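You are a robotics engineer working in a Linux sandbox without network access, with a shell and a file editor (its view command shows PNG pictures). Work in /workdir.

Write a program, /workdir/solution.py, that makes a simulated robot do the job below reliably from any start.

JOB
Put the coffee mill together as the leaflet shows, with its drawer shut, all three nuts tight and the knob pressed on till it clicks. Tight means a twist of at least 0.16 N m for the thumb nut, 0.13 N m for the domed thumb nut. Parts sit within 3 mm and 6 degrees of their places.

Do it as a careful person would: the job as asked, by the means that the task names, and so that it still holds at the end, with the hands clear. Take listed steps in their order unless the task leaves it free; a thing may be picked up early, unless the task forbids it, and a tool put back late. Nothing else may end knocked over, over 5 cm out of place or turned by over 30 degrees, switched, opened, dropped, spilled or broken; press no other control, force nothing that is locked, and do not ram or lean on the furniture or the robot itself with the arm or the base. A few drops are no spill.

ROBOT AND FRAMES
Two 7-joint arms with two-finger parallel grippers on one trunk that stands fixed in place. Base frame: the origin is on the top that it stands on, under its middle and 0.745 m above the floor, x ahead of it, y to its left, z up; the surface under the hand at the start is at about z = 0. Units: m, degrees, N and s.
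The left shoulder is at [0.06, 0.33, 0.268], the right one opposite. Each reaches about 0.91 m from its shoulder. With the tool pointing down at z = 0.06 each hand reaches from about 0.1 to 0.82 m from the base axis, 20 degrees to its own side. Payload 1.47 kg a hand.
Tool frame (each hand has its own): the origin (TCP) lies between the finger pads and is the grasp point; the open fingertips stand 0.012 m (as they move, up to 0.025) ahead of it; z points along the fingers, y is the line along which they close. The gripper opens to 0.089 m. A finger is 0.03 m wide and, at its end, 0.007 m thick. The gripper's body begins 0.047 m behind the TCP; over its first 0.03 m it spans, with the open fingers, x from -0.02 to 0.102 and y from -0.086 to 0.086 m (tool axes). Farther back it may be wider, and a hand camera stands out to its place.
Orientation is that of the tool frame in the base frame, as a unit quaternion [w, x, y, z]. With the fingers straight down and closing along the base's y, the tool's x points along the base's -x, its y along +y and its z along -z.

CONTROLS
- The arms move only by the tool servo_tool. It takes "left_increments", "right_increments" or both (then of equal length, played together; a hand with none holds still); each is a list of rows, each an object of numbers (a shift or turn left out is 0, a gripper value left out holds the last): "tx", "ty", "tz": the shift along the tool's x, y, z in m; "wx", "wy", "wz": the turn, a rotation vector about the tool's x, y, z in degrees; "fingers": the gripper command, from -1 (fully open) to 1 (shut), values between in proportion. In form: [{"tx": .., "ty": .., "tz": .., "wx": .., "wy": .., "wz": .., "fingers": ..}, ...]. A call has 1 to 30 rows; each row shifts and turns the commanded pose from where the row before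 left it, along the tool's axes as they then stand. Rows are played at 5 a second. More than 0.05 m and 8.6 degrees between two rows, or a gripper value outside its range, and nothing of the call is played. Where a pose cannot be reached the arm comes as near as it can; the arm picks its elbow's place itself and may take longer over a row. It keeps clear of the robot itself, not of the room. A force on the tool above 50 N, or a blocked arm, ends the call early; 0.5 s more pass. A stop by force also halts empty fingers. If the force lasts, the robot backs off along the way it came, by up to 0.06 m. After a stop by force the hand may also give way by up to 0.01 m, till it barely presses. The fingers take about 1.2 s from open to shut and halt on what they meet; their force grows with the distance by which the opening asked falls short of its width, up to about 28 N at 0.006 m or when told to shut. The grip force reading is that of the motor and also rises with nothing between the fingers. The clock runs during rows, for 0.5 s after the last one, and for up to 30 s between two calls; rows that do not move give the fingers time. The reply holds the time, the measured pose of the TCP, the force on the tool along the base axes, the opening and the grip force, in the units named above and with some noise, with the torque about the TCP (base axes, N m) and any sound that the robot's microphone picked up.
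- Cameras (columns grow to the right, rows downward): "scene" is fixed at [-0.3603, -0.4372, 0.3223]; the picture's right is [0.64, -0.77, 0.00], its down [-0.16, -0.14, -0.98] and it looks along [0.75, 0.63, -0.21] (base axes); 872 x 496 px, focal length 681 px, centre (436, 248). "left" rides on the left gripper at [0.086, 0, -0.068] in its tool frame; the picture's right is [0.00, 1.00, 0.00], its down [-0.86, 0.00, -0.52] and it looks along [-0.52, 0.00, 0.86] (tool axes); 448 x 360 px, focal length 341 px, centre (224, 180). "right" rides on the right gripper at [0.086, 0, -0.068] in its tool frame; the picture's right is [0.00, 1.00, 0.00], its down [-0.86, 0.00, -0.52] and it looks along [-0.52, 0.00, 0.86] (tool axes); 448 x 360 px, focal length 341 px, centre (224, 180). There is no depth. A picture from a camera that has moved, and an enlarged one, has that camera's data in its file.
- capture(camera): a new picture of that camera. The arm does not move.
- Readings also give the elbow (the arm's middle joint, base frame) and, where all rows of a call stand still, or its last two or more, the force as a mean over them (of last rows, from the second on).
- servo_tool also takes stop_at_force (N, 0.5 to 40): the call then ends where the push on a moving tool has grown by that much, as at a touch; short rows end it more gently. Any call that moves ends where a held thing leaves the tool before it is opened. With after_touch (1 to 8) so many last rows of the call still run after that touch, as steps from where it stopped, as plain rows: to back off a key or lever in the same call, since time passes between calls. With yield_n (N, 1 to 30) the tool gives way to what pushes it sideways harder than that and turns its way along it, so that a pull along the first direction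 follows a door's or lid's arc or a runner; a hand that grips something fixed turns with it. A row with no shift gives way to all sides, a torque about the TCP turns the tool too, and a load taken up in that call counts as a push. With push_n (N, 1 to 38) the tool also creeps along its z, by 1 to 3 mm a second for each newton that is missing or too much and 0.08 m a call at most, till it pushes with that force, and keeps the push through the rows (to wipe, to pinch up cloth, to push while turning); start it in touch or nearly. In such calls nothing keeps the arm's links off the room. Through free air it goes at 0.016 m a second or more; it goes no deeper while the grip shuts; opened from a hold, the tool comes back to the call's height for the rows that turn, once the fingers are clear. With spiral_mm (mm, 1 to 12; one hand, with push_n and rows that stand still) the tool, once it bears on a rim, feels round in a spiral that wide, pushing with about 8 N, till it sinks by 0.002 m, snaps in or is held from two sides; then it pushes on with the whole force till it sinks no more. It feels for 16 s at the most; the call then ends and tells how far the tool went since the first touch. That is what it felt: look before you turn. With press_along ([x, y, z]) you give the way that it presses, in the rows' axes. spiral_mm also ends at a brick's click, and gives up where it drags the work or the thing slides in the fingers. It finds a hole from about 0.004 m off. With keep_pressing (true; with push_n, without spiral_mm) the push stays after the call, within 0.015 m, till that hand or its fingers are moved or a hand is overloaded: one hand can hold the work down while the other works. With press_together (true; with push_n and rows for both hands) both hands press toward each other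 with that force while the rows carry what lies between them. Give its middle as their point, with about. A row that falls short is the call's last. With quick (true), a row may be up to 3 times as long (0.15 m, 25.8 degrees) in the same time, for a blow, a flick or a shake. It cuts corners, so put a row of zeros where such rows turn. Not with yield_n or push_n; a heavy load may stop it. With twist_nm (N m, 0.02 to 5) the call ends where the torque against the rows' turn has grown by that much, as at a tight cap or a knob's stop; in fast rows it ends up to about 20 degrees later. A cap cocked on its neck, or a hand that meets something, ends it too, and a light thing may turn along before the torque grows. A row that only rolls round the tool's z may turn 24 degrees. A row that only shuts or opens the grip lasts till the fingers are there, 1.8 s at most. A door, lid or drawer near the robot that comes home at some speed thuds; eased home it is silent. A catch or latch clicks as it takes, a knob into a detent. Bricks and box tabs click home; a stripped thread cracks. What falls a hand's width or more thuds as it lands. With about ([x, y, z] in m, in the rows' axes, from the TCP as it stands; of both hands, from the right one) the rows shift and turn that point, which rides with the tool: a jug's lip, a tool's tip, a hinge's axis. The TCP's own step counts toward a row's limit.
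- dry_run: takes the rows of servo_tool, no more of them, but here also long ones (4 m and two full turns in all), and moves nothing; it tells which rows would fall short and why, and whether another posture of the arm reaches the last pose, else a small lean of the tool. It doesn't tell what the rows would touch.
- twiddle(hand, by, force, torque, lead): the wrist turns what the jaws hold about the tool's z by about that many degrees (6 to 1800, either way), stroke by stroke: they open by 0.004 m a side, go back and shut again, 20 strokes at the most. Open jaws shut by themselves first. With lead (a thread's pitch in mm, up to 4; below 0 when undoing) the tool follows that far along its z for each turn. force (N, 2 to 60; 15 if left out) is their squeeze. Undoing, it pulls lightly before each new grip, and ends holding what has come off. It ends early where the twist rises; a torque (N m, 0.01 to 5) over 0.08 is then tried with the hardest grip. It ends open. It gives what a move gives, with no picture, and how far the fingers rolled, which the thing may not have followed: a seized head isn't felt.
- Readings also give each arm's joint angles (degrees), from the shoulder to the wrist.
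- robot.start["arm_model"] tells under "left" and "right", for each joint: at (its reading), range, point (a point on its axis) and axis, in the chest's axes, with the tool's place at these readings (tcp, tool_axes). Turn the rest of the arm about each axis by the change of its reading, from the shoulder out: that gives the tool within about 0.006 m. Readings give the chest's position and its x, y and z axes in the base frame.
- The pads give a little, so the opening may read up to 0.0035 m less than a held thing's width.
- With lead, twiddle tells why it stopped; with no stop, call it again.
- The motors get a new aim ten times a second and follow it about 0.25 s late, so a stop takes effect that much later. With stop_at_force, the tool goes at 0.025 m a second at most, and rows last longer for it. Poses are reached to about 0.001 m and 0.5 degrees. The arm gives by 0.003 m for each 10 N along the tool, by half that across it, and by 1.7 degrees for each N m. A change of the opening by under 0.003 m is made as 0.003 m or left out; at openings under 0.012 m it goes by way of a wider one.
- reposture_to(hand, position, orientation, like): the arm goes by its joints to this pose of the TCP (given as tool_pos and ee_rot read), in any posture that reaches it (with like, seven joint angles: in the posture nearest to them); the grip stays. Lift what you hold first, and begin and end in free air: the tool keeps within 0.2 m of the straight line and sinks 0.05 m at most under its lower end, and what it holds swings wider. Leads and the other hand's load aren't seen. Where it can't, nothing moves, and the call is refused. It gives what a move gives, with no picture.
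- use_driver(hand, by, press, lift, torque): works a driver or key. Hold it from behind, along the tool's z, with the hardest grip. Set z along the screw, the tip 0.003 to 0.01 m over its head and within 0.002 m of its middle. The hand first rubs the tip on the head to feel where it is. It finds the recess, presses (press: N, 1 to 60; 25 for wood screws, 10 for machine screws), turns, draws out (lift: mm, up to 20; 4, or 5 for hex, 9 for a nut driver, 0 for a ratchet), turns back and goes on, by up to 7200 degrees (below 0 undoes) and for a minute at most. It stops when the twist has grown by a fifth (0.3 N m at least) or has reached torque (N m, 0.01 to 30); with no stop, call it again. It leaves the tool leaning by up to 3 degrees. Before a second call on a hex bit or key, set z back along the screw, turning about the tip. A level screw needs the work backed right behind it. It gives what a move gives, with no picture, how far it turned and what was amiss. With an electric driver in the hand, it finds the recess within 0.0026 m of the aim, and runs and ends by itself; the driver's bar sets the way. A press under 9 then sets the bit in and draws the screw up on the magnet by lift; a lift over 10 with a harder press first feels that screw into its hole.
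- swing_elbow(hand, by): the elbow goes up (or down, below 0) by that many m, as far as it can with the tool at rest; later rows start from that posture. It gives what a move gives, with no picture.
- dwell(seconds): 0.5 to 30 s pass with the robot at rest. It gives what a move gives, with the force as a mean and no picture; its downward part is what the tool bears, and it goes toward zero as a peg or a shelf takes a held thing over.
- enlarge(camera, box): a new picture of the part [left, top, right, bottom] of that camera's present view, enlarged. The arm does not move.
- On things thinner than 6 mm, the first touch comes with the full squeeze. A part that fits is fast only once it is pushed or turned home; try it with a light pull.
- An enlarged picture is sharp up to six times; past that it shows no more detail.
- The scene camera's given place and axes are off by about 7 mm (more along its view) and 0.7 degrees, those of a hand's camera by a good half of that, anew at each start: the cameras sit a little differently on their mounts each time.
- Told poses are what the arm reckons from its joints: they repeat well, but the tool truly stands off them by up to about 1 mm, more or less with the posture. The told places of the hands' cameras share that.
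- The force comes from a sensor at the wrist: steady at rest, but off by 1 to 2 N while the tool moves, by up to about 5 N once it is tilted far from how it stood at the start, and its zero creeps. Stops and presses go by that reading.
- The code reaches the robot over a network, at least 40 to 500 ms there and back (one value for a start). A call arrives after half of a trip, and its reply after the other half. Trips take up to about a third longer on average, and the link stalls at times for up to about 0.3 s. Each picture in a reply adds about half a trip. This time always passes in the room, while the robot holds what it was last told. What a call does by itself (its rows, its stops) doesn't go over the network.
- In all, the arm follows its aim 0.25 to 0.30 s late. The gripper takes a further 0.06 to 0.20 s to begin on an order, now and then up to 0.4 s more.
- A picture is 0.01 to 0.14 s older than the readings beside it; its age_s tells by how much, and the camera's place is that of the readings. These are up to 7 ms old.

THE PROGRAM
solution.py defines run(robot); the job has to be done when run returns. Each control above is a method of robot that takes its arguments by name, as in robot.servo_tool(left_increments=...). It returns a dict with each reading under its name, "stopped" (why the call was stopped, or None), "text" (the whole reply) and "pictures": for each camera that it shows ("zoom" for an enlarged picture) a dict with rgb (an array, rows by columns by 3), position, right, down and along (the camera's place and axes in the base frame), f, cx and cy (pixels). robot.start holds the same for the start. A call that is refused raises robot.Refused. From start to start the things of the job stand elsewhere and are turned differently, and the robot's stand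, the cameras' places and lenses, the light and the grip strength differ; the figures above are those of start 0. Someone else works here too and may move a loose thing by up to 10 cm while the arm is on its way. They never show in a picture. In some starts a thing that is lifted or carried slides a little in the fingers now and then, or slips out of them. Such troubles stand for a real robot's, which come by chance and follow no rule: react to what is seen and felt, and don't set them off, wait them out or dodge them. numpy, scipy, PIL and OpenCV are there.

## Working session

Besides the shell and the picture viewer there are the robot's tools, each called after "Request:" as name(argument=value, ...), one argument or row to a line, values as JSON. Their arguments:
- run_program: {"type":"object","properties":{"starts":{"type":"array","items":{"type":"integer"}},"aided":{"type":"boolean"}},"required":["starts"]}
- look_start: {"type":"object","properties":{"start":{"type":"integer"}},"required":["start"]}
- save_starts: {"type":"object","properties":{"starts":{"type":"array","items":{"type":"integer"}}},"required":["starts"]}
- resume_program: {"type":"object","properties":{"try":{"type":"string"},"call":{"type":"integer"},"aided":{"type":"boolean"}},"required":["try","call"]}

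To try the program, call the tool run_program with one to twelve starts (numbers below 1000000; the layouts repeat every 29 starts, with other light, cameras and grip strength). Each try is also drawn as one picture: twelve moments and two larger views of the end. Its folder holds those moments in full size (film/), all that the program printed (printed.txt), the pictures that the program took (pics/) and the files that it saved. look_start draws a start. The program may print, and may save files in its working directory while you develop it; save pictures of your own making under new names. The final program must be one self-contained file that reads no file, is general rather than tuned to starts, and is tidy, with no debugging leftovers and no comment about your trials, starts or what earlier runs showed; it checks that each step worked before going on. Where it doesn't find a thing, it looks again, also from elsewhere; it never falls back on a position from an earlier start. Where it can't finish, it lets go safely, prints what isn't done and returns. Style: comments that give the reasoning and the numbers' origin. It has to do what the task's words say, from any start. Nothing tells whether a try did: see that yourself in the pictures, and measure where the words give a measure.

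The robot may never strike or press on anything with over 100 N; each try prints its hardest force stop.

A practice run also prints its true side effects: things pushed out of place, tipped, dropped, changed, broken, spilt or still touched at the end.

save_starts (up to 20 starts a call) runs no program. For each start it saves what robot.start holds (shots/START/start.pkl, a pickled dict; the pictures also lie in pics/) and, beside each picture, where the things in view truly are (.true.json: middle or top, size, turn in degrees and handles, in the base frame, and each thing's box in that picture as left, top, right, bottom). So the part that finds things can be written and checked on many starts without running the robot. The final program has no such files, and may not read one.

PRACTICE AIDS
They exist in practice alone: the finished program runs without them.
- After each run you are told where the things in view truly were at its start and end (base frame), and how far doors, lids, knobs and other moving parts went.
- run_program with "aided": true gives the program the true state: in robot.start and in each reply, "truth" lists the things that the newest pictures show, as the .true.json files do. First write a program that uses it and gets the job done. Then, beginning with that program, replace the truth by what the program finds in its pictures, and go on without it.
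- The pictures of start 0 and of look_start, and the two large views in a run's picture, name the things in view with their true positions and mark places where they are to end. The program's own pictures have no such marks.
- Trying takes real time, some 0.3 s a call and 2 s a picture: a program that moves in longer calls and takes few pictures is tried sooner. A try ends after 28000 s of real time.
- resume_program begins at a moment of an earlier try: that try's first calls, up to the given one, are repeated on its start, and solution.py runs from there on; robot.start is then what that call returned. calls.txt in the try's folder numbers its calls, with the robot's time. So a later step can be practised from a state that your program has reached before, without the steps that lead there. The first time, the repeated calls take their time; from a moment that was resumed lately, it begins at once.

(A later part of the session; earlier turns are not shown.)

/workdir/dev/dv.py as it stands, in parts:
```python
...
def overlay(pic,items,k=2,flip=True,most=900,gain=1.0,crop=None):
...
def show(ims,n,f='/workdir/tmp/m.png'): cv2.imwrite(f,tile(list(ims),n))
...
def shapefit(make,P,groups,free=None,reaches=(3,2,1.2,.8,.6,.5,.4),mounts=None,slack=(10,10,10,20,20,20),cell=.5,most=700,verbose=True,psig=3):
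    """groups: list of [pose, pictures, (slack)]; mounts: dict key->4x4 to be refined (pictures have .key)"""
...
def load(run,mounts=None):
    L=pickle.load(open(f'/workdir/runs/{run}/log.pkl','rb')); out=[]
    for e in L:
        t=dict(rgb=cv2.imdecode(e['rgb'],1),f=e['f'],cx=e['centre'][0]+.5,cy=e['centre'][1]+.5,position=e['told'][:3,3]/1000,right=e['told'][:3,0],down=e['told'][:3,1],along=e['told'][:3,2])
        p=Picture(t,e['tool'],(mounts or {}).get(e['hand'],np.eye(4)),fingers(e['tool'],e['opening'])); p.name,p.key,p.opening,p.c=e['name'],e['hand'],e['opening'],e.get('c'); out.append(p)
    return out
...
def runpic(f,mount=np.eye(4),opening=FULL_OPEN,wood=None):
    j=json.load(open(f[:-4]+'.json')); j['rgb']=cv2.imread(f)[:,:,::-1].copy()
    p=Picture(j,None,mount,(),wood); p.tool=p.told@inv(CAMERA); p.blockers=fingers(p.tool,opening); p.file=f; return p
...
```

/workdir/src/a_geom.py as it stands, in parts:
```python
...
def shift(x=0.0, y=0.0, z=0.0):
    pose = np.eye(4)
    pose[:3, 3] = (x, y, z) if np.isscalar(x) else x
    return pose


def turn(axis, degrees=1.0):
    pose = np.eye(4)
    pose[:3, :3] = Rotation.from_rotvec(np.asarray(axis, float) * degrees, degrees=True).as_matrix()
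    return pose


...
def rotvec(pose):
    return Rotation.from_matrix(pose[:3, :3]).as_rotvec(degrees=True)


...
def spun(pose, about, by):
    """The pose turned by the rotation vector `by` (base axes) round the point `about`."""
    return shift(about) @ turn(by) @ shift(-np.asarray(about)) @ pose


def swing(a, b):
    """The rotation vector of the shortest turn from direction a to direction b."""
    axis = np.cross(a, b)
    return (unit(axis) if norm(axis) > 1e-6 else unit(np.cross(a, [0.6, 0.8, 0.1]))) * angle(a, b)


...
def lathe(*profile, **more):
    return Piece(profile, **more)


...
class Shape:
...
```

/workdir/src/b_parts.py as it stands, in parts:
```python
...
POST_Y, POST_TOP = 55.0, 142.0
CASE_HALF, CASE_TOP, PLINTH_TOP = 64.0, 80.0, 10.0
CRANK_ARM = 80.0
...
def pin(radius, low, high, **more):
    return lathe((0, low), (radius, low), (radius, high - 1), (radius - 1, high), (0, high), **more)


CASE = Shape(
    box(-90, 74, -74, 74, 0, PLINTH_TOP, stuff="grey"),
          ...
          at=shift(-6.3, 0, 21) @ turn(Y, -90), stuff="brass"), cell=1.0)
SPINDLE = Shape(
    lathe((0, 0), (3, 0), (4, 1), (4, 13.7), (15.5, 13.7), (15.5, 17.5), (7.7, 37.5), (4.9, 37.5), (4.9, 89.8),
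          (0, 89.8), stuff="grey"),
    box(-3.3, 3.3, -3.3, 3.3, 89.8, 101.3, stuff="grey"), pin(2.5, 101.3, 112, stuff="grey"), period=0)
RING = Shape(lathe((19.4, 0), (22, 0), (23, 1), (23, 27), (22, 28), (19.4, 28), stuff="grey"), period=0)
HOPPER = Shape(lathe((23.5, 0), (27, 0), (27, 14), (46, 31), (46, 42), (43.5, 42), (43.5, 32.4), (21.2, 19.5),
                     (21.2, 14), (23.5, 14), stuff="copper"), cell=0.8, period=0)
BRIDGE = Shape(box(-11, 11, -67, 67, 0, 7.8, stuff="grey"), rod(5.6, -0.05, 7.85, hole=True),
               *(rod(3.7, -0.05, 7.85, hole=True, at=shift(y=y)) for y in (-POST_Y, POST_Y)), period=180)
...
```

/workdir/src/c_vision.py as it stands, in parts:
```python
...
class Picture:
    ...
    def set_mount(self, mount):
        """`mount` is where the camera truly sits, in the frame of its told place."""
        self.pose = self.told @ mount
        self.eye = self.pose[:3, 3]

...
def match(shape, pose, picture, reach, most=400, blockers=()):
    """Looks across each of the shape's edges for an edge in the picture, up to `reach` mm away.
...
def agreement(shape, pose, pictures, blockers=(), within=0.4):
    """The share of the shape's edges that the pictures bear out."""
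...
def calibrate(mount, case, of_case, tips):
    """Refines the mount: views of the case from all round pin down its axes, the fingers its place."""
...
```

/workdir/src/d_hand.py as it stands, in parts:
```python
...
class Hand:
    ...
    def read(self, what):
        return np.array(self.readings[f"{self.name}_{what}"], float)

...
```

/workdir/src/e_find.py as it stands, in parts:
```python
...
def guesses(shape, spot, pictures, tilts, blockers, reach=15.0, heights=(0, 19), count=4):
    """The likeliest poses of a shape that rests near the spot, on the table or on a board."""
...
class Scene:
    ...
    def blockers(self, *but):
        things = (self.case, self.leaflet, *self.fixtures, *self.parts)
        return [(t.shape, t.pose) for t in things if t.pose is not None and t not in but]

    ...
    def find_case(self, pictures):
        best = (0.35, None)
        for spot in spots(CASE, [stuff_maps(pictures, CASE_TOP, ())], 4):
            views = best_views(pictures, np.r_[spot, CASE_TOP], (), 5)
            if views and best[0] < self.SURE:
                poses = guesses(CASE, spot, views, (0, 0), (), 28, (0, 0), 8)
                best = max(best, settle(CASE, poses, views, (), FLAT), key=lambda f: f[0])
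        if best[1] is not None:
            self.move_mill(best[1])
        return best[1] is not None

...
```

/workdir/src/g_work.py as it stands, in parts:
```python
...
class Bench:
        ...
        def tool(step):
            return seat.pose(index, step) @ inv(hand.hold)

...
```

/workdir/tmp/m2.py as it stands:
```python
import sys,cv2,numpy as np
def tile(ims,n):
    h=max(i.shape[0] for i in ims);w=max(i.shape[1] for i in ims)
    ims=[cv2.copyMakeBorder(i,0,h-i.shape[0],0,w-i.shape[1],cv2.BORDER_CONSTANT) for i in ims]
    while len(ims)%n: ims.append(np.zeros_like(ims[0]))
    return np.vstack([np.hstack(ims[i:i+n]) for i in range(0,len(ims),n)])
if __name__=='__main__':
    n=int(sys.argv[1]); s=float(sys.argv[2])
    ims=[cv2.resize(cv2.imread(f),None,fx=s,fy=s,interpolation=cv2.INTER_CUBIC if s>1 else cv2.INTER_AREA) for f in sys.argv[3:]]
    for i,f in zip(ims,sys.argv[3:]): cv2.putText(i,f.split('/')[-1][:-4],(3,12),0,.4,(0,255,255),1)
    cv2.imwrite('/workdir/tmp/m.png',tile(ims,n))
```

Request:
resume_program(
  try="019_start7",
  call=164,
)

```text
start 7: the program ran to its end; ended at 691 s after 337 calls; force stops 0; side effects: none; picture: runs/020_start7/film.png
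truly, at the start (base frame, m): mill case middle [0.34, 0.09, 0.071], turned -90.0 degrees; grounds drawer middle [0.248, 0.364, 0.03], turned 59.0 degrees; burr spindle middle [0.493, 0.181, 0.056], turned 179.0 degrees; burr ring middle [0.366, 0.261, 0.024], turned -124.0 degrees; copper hopper middle [0.425, 0.365, 0.031], turned -90.0 degrees; bridge bar middle [0.38, -0.13, 0.022], turned -90.0 degrees; half lid middle [0.451, -0.068, 0.024], turned -90.0 degrees; half lid middle [0.533, -0.121, 0.014], turned 39.0 degrees; notched wheel middle [0.308, -0.045, 0.016], turned -90.0 degrees; mill crank middle [0.335, -0.127, 0.022], turned 78.0 degrees; thumb nut middle [0.399, -0.015, 0.017], turned -62.0 degrees; thumb nut middle [0.201, -0.135, 0.007], turned -46.0 degrees; crank knob middle [0.248, -0.275, 0.014], turned -143.0 degrees; domed thumb nut middle [0.498, -0.201, 0.01], turned 137.0 degrees; crank board middle [0.35, -0.13, 0.009], turned -90.0 degrees; mill leaflet middle [0.633, 0.223, 0.133], turned -90.0 degrees
truly, at the end (base frame, m): mill case middle [0.34, 0.09, 0.071], turned -90.0 degrees; grounds drawer middle [0.318, 0.089, 0.032], turned -90.0 degrees; burr spindle middle [0.348, 0.09, 0.109], turned 168.0 degrees; burr ring middle [0.348, 0.089, 0.08], turned 130.0 degrees; copper hopper middle [0.348, 0.089, 0.101], turned -88.0 degrees; bridge bar middle [0.349, 0.09, 0.126], turned -90.0 degrees; half lid middle [0.451, -0.068, 0.024], turned -90.0 degrees; half lid middle [0.533, -0.121, 0.014], turned 39.0 degrees; notched wheel middle [0.308, -0.045, 0.016], turned -90.0 degrees; mill crank middle [0.335, -0.127, 0.022], turned 78.0 degrees; thumb nut middle [0.399, -0.015, 0.017], turned -62.0 degrees; thumb nut middle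 [0.201, -0.135, 0.007], turned -46.0 degrees; crank knob middle [0.248, -0.275, 0.014], turned -143.0 degrees; domed thumb nut middle [0.498, -0.201, 0.01], turned 137.0 degrees; hopper board middle [0.35, 0.31, 0.013], turned -90.0 degrees; crank board middle [0.35, -0.13, 0.009], turned -90.0 degrees
ls -104 -95 grip [-0.  -0.  81.8] 14 
#255 before pick 0.7 [-0.5 -0.6  2. ] 0.0 [v8]
#263 gripped 9.9 9.8 [0.  0.2 0.4] 
#264 in hand 0.72 [ 0.  -0.1  0.1] [-0.6  0.2  0.3] [v9]
#265 lifted 9.9 [-0.2 -0.1 -1.2] 
#270 in hand 0.74 [ 0.3 -0.2 -0. ] [-0.4 -0.3  0.8] [v10]
#280 case 0.76 [-2.2 -0.3  0.2] [v11]
#280 base 0.75 [ 0.1 -0.   0.4] [v12]
#281 in hand 0.7 [-0.1 -0.2 -0.1] [-0.4 -0.3  0.5] [v13]
#296 fed [0. 0. 0.] 1.4 [ 0.2 -1.5  0.1] [0.1 0.1 1.4] 
#306 inspect spindle 0.67 [-0.4 -0.3  1.7] [ 0.   0.  -1.3] [v14]
=== saved s1 at call 307  t=444.6 cpu=6
real 160.18067693710327
#307 plan burr ring left 3.4 tilts 30 30 rolls 92 30 grip [-0.3  1.1 44. ] 14 
#319 before pick 0.86 [0.6 0.4 0.2] 0.0 [v15]
#327 gripped 46.0 46 [0.8 1.6 0.7] 
#328 in hand 0.87 [ 0.1  0.8 -0.4] [ 0.4 -0.1  0.2] [v16]
#329 lifted 46.0 [ 0.3  1.5 -1. ] 
#334 in hand 0.93 [ 0.3  0.6 -0.5] [ 0.3 -0.2  0.5] [v17]
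#346 case 0.83 [ 0.8 -0.4 -0.4] [v18]
#346 base 0.83 [-0.   0.1  0.1] [v19]
#347 in hand 0.93 [ 0.3  0.6 -1. ] [ 0.3 -0.1  0.5] [v20]
#358 fed [-0.  0. -0.] 0.0 [-1.3  0.4  0.5] [-0.3  0.3  0. ] 
#372 inspect burr ring 0.89 [-0.2 -0.   0.7] [-0.  -0.   0.6] [v21]
=== saved s2 at call 373  t=533.1 cpu=15
real 242.4630630016327
#373 plan hopper left 1.3 tilts 0 0 rolls -78 -29 grip [-41.9 -11.2  57.6] 14 
#385 before pick 0.66 [-0.2 -0.4  1. ] 0.0 [v22]
#393 gripped 5.5 5.2 [0.2 0.1 0.3] 
#394 in hand 0.61 [0.3 0.3 0.3] [ 0.5 -0.1  0.3] [v23]
#395 lifted 5.5 [ 0.   0.1 -1.4] 
#400 in hand 0.51 [0.  0.4 0.6] [ 0.  -0.5  0.3] [v24]
#412 case 0.75 [-0.   0.1  0.1] [v25]
#412 base 0.71 [-0.  -0.1  0.1] [v26]
#413 in hand 0.51 [0.5 0.4 0.8] [-0.  -0.5  0.3] [v27]
#428 fed [-0.  0. -0.] 1.7 [-0.1  0.6  0.4] [ 0.3 -0.8  1.7] 
#441 inspect hopper 0.78 [-0.3 -1.7  1.5] [ 0.   0.1 -0.9] [v28]
=== saved s3 at call 442  t=622.2 cpu=22
real 332.8933701515198
#442 plan bridge bar left 0.2 tilts 1 0 rolls -35 -50 grip [-0.  -0.  22.3] 14 
#454 before pick 0.82 [-0.7 -0.7  1.7] 1.8 [v29]
#462 gripped 22.1 22 [0.2 0.7 0. ] 
#463 in hand 0.82 [-0.8 -0.3  0.2] [-0.6 -0.5 -0.1] [v30]
#464 lifted 22.1 [ 0.5  0.1 -1.7] 
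#469 in hand 0.83 [-0.7 -0.2  0.7] [-0.7 -0.7  0.2] [v31]
#481 case 0.8 [-0.1  0.1  0.2] [v32]
#481 base 0.79 [-0.  0.  0.] [v33]
#482 in hand 0.83 [-0.7 -0.4  0.4] [-1.  -0.7  0.2] [v34]
#486 fed [ 0.  0. -0.] 0.9 [ 0.1 -0.3  0.1] [ 0.3 -1.2  0.9] 
#500 inspect bridge bar 0.76 [ 0.8 -1.5  1.4] [ 0.1 -1.9  0.2] [v35]
=== saved s4 at call 501  t=691.2 cpu=24
real 403.7725510597229
```

```bash
cd /workdir; head -16 runs/020_start7/printed.txt | cut -c1-200; python3 -c "
import cv2,numpy as np
a=[cv2.imread(f'runs/020_start7/v{i}.jpg') for i in (7,11,28,35)]
cv2.imwrite('tmp/m.png',np.vstack(a))"
```

```text
#164 plan drawer left 0.6 tilts 14 15 rolls -30 -120 grip [23.1  0.  35.8] 14 
#174 before pick 0.66 [-0.5  0.3  0.8] 0.0 [v1]
#182 gripped 55.9 56 [-0.8 -0.2  0.5] 
#183 in hand 0.67 [-0.6  0.2  0.3] [ 0.2  0.3 -0. ] [v2]
#184 lifted 55.9 [-0.5 -0.3 -0.4] 
#189 in hand 0.7 [-0.9  0.1  0.3] [0.1 0.3 0.1] [v3]
#199 case 0.72 [ 0.4 -0.9  0.7] [v4]
#199 base 0.66 [-0.  -0.1  0.1] [v5]
#200 in hand 0.71 [-1.   0.   0.2] [0.1 0.3 0.2] [v6]
#205 plinth [-0.  -0.6  1.6] [1.1 0.1 0. ] 
#215 fed [ 0. -0.  0.] -3.7 [ 0.9  0.  -0.8] [ 3.1 -0.1 -0.5] 
#226 pushed right [-1.9  0.  -0.3] [-2.3  0.   0.6] 
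#239 inspect drawer 0.61 [ 0.1 -0.5  1.6] [ 0.  0. -0.] [v7]
=== saved s0 at call 240  t=359.9 cpu=4
real 89.2252585887909
#240 plan spindle left 0.0 tilts 0 0 rolls -104 -95 grip [-0.  -0.  81.8] 14 
```

View /workdir/tmp/m.png

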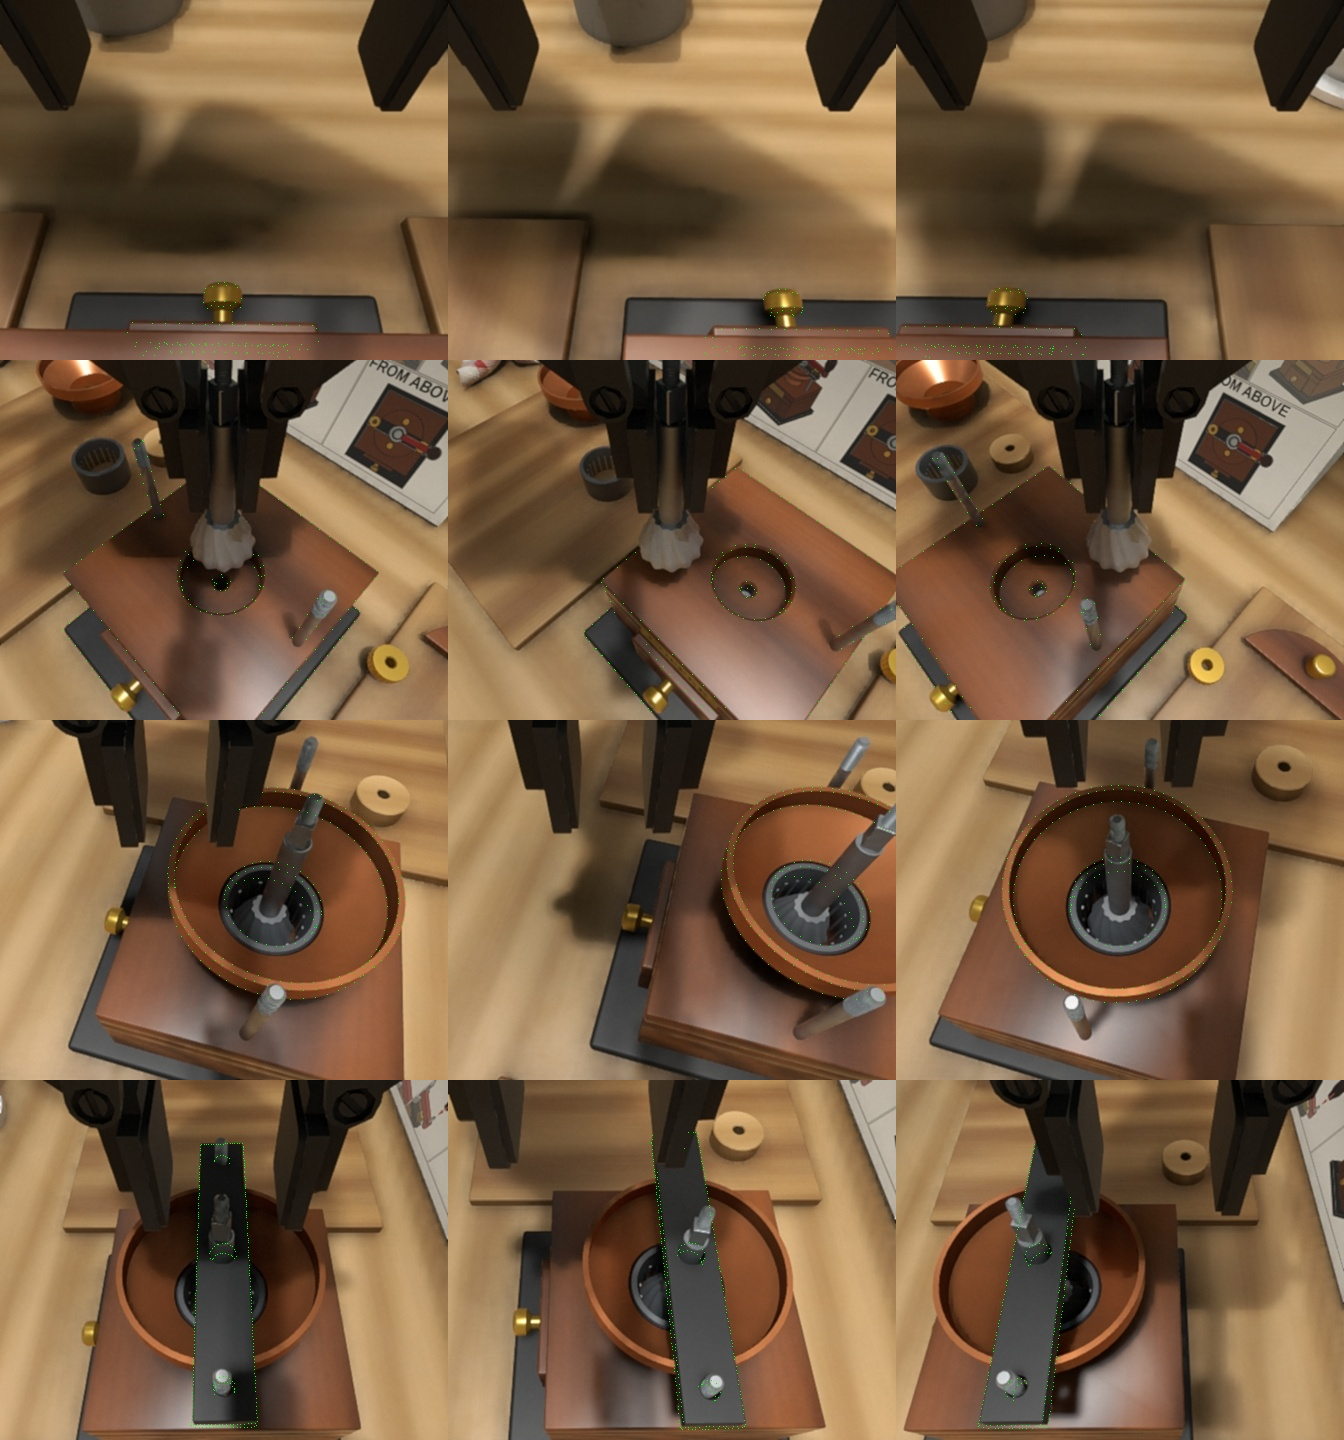

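```bash
cd /workdir; cat >> dev/dv.py <<'E'
def logpics(run):
    """pictures of a run with call number, hand and opening, matched to log.txt"""
    d=glob.glob(f'/workdir/runs/{run}*')[0]; import re
    files=[f for f in sorted(glob.glob(d+'/pics/*.png'),key=lambda f:int(os.path.basename(f).split('_')[0])) if not os.path.basename(f).startswith('000')]
    ev=[]; op={'left':FULL_OPEN,'right':FULL_OPEN}
    for l in open(d+'/log.txt'):
        for h in op:
            m=re.search(h+r'_gripper_width: ([-0-9.]+)',l)
            if m: op[h]=float(np.clip(1000*float(m.group(1)),0,FULL_OPEN))
        m=re.match(r"#(\d+) (capture|enlarge) \{'camera': '(\w+)'",l)
        if m and 'REFUSED' not in l: ev.append((int(m.group(1)),m.group(3),op.get(m.group(3))))
    return {n:(f,h,o) for (n,h,o),f in zip(ev,files[-len(ev):])}
def getpics(run,calls,st):
    L=logpics(run); H={h['name']:h for h in st['hands']}; out=[]
    for n in calls:
        if n in L:
            f,h,o=L[n]; p=runpic(f,H[h]['mount'],o,H[h]['wood']); p.key=h; p.n=n; p.f0=p.f; out.append(p)
    return out
E
cat > tmp/t6.py <<'E'
import sys; sys.path.insert(0,'/workdir/dev')
from dv import *
st=pickle.load(open('runs/019_start7/state_found.pkl','rb'))
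for h,cal,tp in (('right',range(47,62),range(36,43)),('left',range(62,71),range(30,40))):
    C=[p for p in getpics('019',range(1,71),st) if p.key==h and 'zoom' in p.file]
    tips=[(pose,p) for p in C[:3] for _,pose in p.blockers]
    for p in C[:3]: p.blockers=[]
    m0=[x['mount'] for x in st['hands'] if x['name']==h][0]
    print(h,len(C),C[0].f0)
    for k in (.98,.99,1,1.01,1.02):
        for p in C: p.f=p.f0*k
        case,m=calibrate(m0,st['case'],C[3:],tips)
        for _,p in tips: p.set_mount(m)
        print(k,case[:3,3],m[:3,3],rotvec(m),round(agreement(CASE,case,C[3:]),3),np.mean([agreement(TIP,T,[p],(),.2) for T,p in tips]).round(3), 'single-view z:',np.array([fit(CASE,case,[p],(2,1.5,1,.8),(5,5,5,.05,.05,2))[2,3] for p in C[3:]]))
E
python3 tmp/t6.py
```

```text
right 7 685.5
0.98 [348.77  90.48   1.11] [ 0.2  -0.52  5.79] [-0.27 -0.06 -0.08] 0.643 0.481 single-view z: [1.54 3.39 1.12 2.43]
0.99 [348.98  90.58   0.29] [ 0.07 -0.12  4.52] [-0.1   0.01 -0.07] 0.696 0.5 single-view z: [0.42 0.85 0.51 0.92]
1 [349.03  90.56  -0.83] [0.03 0.13 3.16] [ 0.03  0.03 -0.06] 0.722 0.5 single-view z: [-0.69 -1.6  -1.33 -0.66]
1.01 [349.07  90.52  -1.67] [0.02 0.52 1.63] [ 0.18  0.04 -0.01] 0.708 0.425 single-view z: [-1.57 -3.85 -2.9  -2.03]
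1.02 [349.05  90.49  -0.99] [-0.1   2.13 -1.43] [ 0.44  0.07 -0.07] 0.661 0.327 single-view z: [-0.85 -4.4  -3.45 -1.54]
left 7 685.5
0.98 [348.54  89.96   0.78] [ 0.05  2.6  -3.65] [-0.42 -0.22 -0.01] 0.662 0.297 single-view z: [0.89 2.86 2.42 1.95]
0.99 [348.73  90.12   0.82] [ 0.18  3.35 -5.95] [-0.28 -0.26  0.09] 0.717 0.423 single-view z: [0.68 1.38 1.58 1.37]
1 [348.77  90.23  -0.18] [ 0.24  3.77 -7.64] [-0.14 -0.28  0.17] 0.734 0.484 single-view z: [-0.07 -0.87 -0.05  0.06]
1.01 [348.8   90.16  -1.35] [ 0.16  4.04 -8.88] [ 0.01 -0.24  0.15] 0.708 0.479 single-view z: [-1.26 -3.63 -2.13 -1.76]
1.02 [348.67  90.3   -1.89] [  0.11   4.42 -10.28] [ 0.11 -0.22  0.13] 0.659 0.45 single-view z: [-2.13 -6.08 -3.98 -3.28]
```

```bash
cd /workdir; cat > tmp/t7.py <<'E'
import sys; sys.path.insert(0,'/workdir/dev')
from dv import *
st=pickle.load(open('runs/019_start7/state_found.pkl','rb'))
C=[p for p in getpics('019',range(45,71),st) if 'zoom' in p.file]
print([p.n for p in C])
show([overlay(p,[(CASE,shift(349,90.3,0))],2,gain=1.5,most=700) for p in (C[0],C[2],C[4],C[6])],2)
E
python3 tmp/t7.py
```

```text
[48, 49, 52, 55, 57, 59, 61, 64, 66, 68, 70]
```

View /workdir/tmp/m.png

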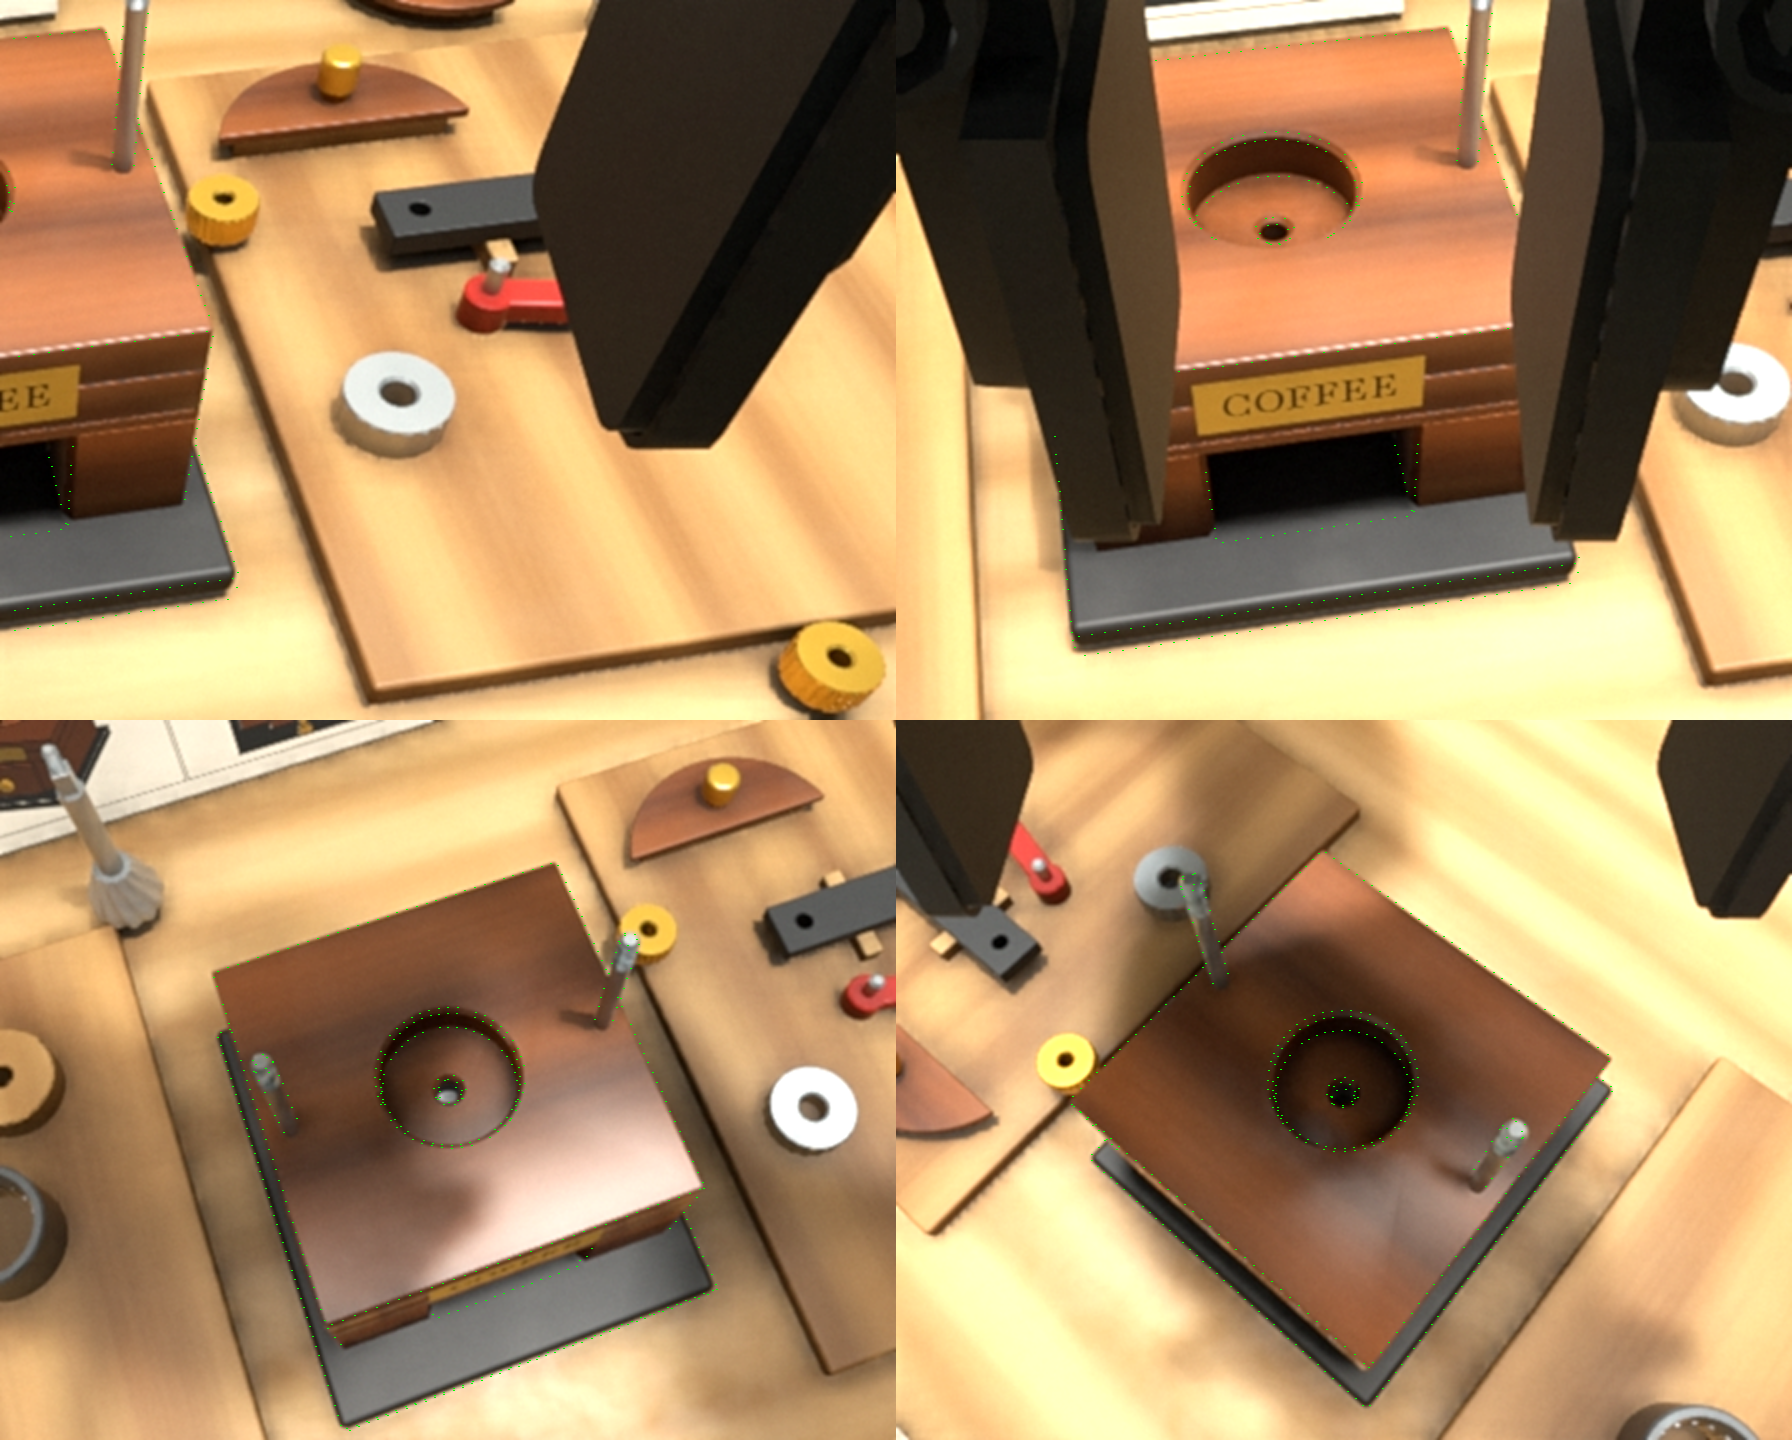

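```bash
cd /workdir; cat > tmp/t7.py <<'E'
import sys; sys.path.insert(0,'/workdir/dev')
from dv import *
st=pickle.load(open('runs/019_start7/state_found.pkl','rb'))
C=[p for p in getpics('019',range(54,71),st) if 'zoom' in p.file]
C2=getpics('020',range(271,281),st)
for p in C2: p.blockers.append((SPINDLE,p.tool@shift(z=81.8)@DOWN))
def make(p): return [box(-p['pf'],p['pw'],-p['pw'],p['pw'],p['p0'],p['p1']),box(-p['w'],p['w'],-p['w'],p['w'],p['p1'],p['top']),box(-p['w']-.1,32,-p['ow'],p['ow'],p['p1'],p['oh'],hole=True),
    lathe((0,p['top']+.1),(p['rc'],p['top']+.1),(p['r'],p['top']-1.5),(p['r'],p['fl']),(5.6,p['fl']),(p['h'],p['fl']-1.3),(p['h'],58),(0,58),hole=True),
    *(pin(p['pr'],p['top'],p['pt'],at=shift(y=y)) for y in (-p['py'],p['py']))]
p=dict(pf=89.3,pw=73.3,p0=.8,p1=11.3,w=63.8,top=79.8,ow=29.5,oh=47.5,rc=25,r=23.5,fl=66.3,h=4.2,pr=2.9,pt=142,py=55)
M={h['name']:h['mount'].copy() for h in st['hands']}
g=[[shift(349,90.2,0),C,(5,5,.01,.01,.01,2)],[shift(348.5,90,0),C2,(5,5,.01,.01,.01,2)]]
p,S=shapefit(make,p,g,reaches=(2,1.5,1.2,.8,.8,.6),cell=1.0,mounts=M,psig=1.5,most=900)
pickle.dump(M,open('tmp/M7.pkl','wb'))
for h in st['hands']: h['mount']=M[h['name']]
H=getpics('020',range(430,442),st)[1::2]; H0=getpics('020',range(375,386),st)
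for q in H: q.blockers+=[(SPINDLE,shift(348.3,89.6,52.6)),(RING,shift(348.3,89.6,66.3))]
def make(p): return [lathe((p['ri'],0),(p['ro'],0),(p['ro'],p['z1']),(p['R'],p['z2']),(p['R'],42),(p['Ri'],42),(p['Ri'],p['z3']),(p['ri'],p['z4']))]
p=dict(ri=23.5,ro=27,z1=14,R=46,z2=31,Ri=43.5,z3=32.4,z4=14.5)
g=[[shift(348.3,89.6,80),H,(2,2,2,.01,.01,.01)],[shift(425,365,10),H0,(2,2,2,.01,.01,.01)]]
p,S=shapefit(make,p,g,reaches=(2,1.5,1.2,.8,.8,.6,.5),cell=.8,psig=2)
show([overlay(q,[(S,T)],1.4,gain=1.5,most=500) for T,Q,_ in g for q in Q],3)
E
python3 tmp/t7.py
```

```text
{'pf': 89.59, 'pw': 73.81, 'p0': 6.09, 'p1': 8.57, 'w': 63.47, 'top': 79.33, 'ow': 30.45, 'oh': 47.5, 'rc': 24.9, 'r': 23.31, 'fl': 66.22, 'h': 3.65, 'pr': 2.77, 'pt': 141.5, 'py': 55.05}
median resid 0.174 clear 0.94
 pose [348.76  90.44   0.  ] [ 0.    0.   -0.03]
 pose [348.49  90.72  -0.  ] [ 0. -0. -0.]
 mount right [0.03 0.83 4.87] [ 0.17  0.01 -0.09]
 mount left [ 0.91  3.74 -5.07] [-0.14 -0.37  0.15]
{'ri': 23.66, 'ro': 27.0, 'z1': 14.0, 'R': 46.12, 'z2': 30.74, 'Ri': 43.5, 'z3': 32.56, 'z4': 14.7}
median resid 0.118 clear 0.96
 pose [347.96  89.51  79.29] [ 0. -0.  0.]
 pose [424.87 365.68   9.04] [ 0. -0.  0.]
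```

View /workdir/tmp/m.png

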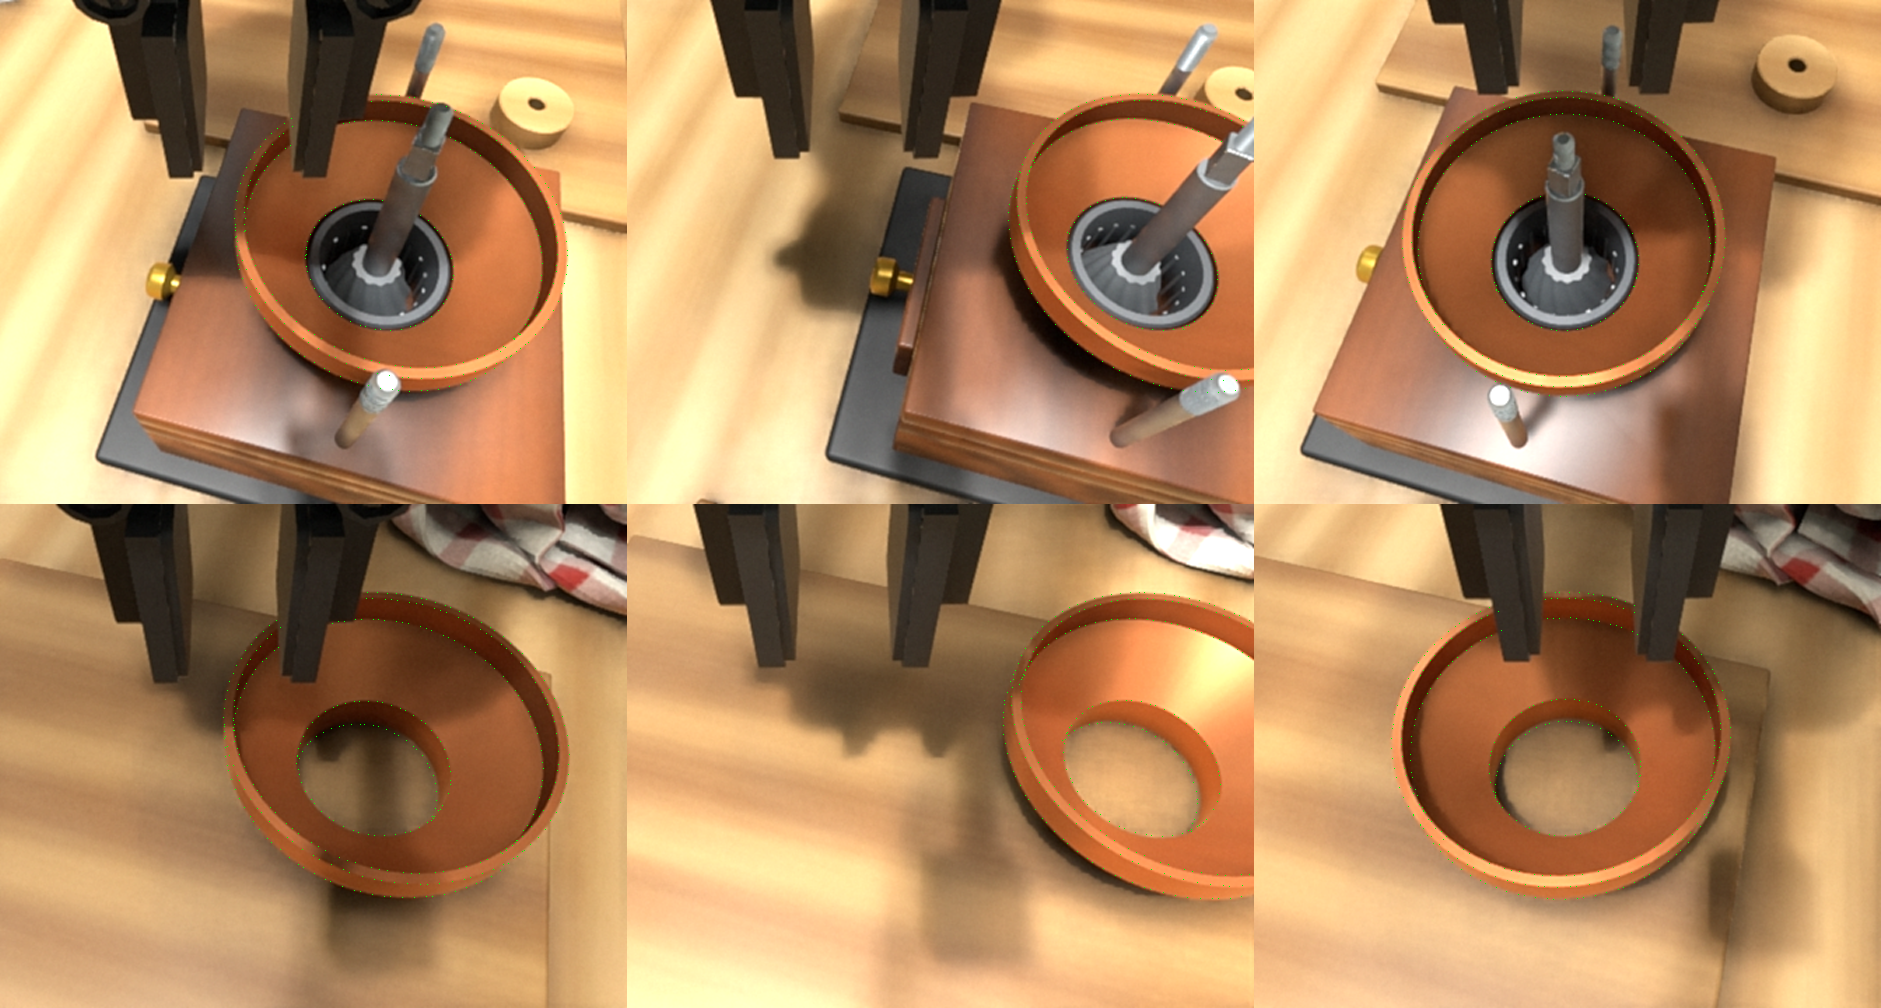

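```bash
cd /workdir; python3 - <<'E'
s=open('src/b_parts.py').read()
old=s[s.index('CASE = Shape('):s.index('SPINDLE = Shape(')]
new='''# The plinth's edges are rounded by 3 mm; the box that has the same outline from above is a little smaller.
CASE = Shape(
    box(-89.6, 73.6, -73.6, 73.6, 1.4, 10.6, stuff="grey"),
    box(-63.7, 63.7, -63.7, 63.7, PLINTH_TOP, 79.7, stuff="brown"), box(-63.8, 32, -30.3, 30.3, 11.9, 47.7, hole=True),
    lathe((0, 79.8), (25, 79.8), (23.4, 78.3), (23.4, 66.3), (5.6, 66.3), (4, 65), (4, 58), (0, 58), hole=True),
    *(pin(2.9, 79.7, POST_TOP, at=shift(y=y), stuff="grey") for y in (-POST_Y, POST_Y)), cell=1.5)
DRAWER = Shape(
    box(0, 93.3, -28, 28, 0, 34.2, stuff="wood"), box(0, 89.1, -24, 24, 4.4, 34.25, hole=True),
    box(0, 93.35, -24, 24, 31.1, 34.25, hole=True), box(-6.3, 0, -33.8, 33.8, 0.4, 38.5, stuff="brown"),
    lathe((0, 0), (4, 0), (4, 8.8), (7, 8.8), (8, 9.8), (8, 16), (6.5, 17.5), (0, 17.5),
          at=shift(-6.3, 0, 21.4) @ turn(Y, -90), stuff="brass"), cell=1.0)
'''
s=s.replace(old,new).replace("64.0, 80.0, 10.0","64.0, 80.0, 12.0")
old=s[s.index('HOPPER = Shape('):s.index('BRIDGE = Shape(')]
s=s.replace(old,'''HOPPER = Shape(lathe((23.6, 0), (27, 0), (27, 14), (46, 30.7), (46, 42), (43.5, 42), (43.5, 32.6), (23.6, 14.7),
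                     stuff="copper"), cell=0.8, period=0)
''')
open('src/b_parts.py','w').write(s)
s=open('src/e_find.py').read()
s=s.replace("poses = guesses(CASE, spot, views, (0, 0), (), 28, (0, 0), 8)","poses = guesses(CASE, spot, views, (0, 0), (), 28, (CASE.low[2],) * 2, 8)")
open('src/e_find.py','w').write(s)
E
cat > tmp/t8.py <<'E'
import sys; sys.path.insert(0,'/workdir/dev')
from dv import *
st=pickle.load(open('runs/019_start7/state_found.pkl','rb'))
for h in st['hands']:
    C=[p for p in getpics('019',range(1,71),st) if p.key==h['name'] and 'zoom' in p.file]
    tips=[(pose,p) for p in C[:3] for _,pose in p.blockers]
    for p in C[:3]: p.blockers=[]
    c0=st['case'].copy(); c0[2,3]=0
    case,m=calibrate(h['mount'],c0,C[3:],tips); case2,m2=calibrate(h['mount'],c0,C[3:],[])
    print(h['name'],h['mount'][:3,3],'->',m[:3,3],rotvec(m),case[:3,3],agreement(CASE,case,C[3:]),'no tips',m2[:3,3],rotvec(m2),case2[:3,3]); h['mount']=m
P=[x[0] for x in st['parts']]
for sh,T,calls,z in ((DRAWER,P[0],range(165,175),10),(SPINDLE,P[1],range(245,256),0.5),(RING,P[2],range(308,320),10),(HOPPER,P[3],range(375,386),10),(BRIDGE,P[4],range(443,455),18),
     (RING,shift(348.3,89.6,66.3),range(362,373),66),(HOPPER,shift(348.3,89.6,80),range(430,442),80),(BRIDGE,shift(348.3,89.6,122),range(489,501),122),(CASE,shift(348.3,89.6,0),range(271,281),0),(CASE,shift(348.3,89.6,0),range(335,347),0)):
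    Q=getpics('020',calls,st); T=fit(sh,spun(T,T[:3,3],swing(T[:3,2],Z)),Q,slack=(5,5,5,.01,.01,5)); print(len(Q),T[:3,3],'dz',round(T[2,3]-z,2),round(agreement(sh,T,Q),2))
E
python3 tmp/t8.py
```

```text
right [-0.39  0.16  2.67] -> [0.05 0.1  3.44] [-0.02  0.02 -0.08] [349.03  90.6    0.09] 0.7193718232824686 no tips [0.3  0.84 3.95] [ 0.14 -0.03 -0.02] [349.08  90.6   -0.23]
left [ 0.74  4.22 -7.3 ] -> [ 0.2   3.66 -7.38] [-0.21 -0.27  0.12] [348.72  90.16   0.74] 0.7108761897467952 no tips [ 0.7   3.8  -6.05] [-0.13 -0.34  0.14] [348.77  90.2   -0.  ]
3 [279.05 345.58  10.67] dz 0.67 0.64
3 [493.12 180.58   2.04] dz 1.54 0.69
3 [366.51 261.71  10.57] dz 0.57 0.88
3 [425.53 364.65  11.2 ] dz 1.2 0.81
3 [ 380.66 -130.35   18.93] dz 0.93 0.82
5 [348.69  90.31  67.02] dz 1.02 0.64
6 [348.54  88.55  81.43] dz 1.43 0.78
6 [349.2   89.54 123.04] dz 1.04 0.71
6 [348.14  89.81   1.28] dz 1.28 0.71
6 [349.07  90.2    0.54] dz 0.54 0.8
```

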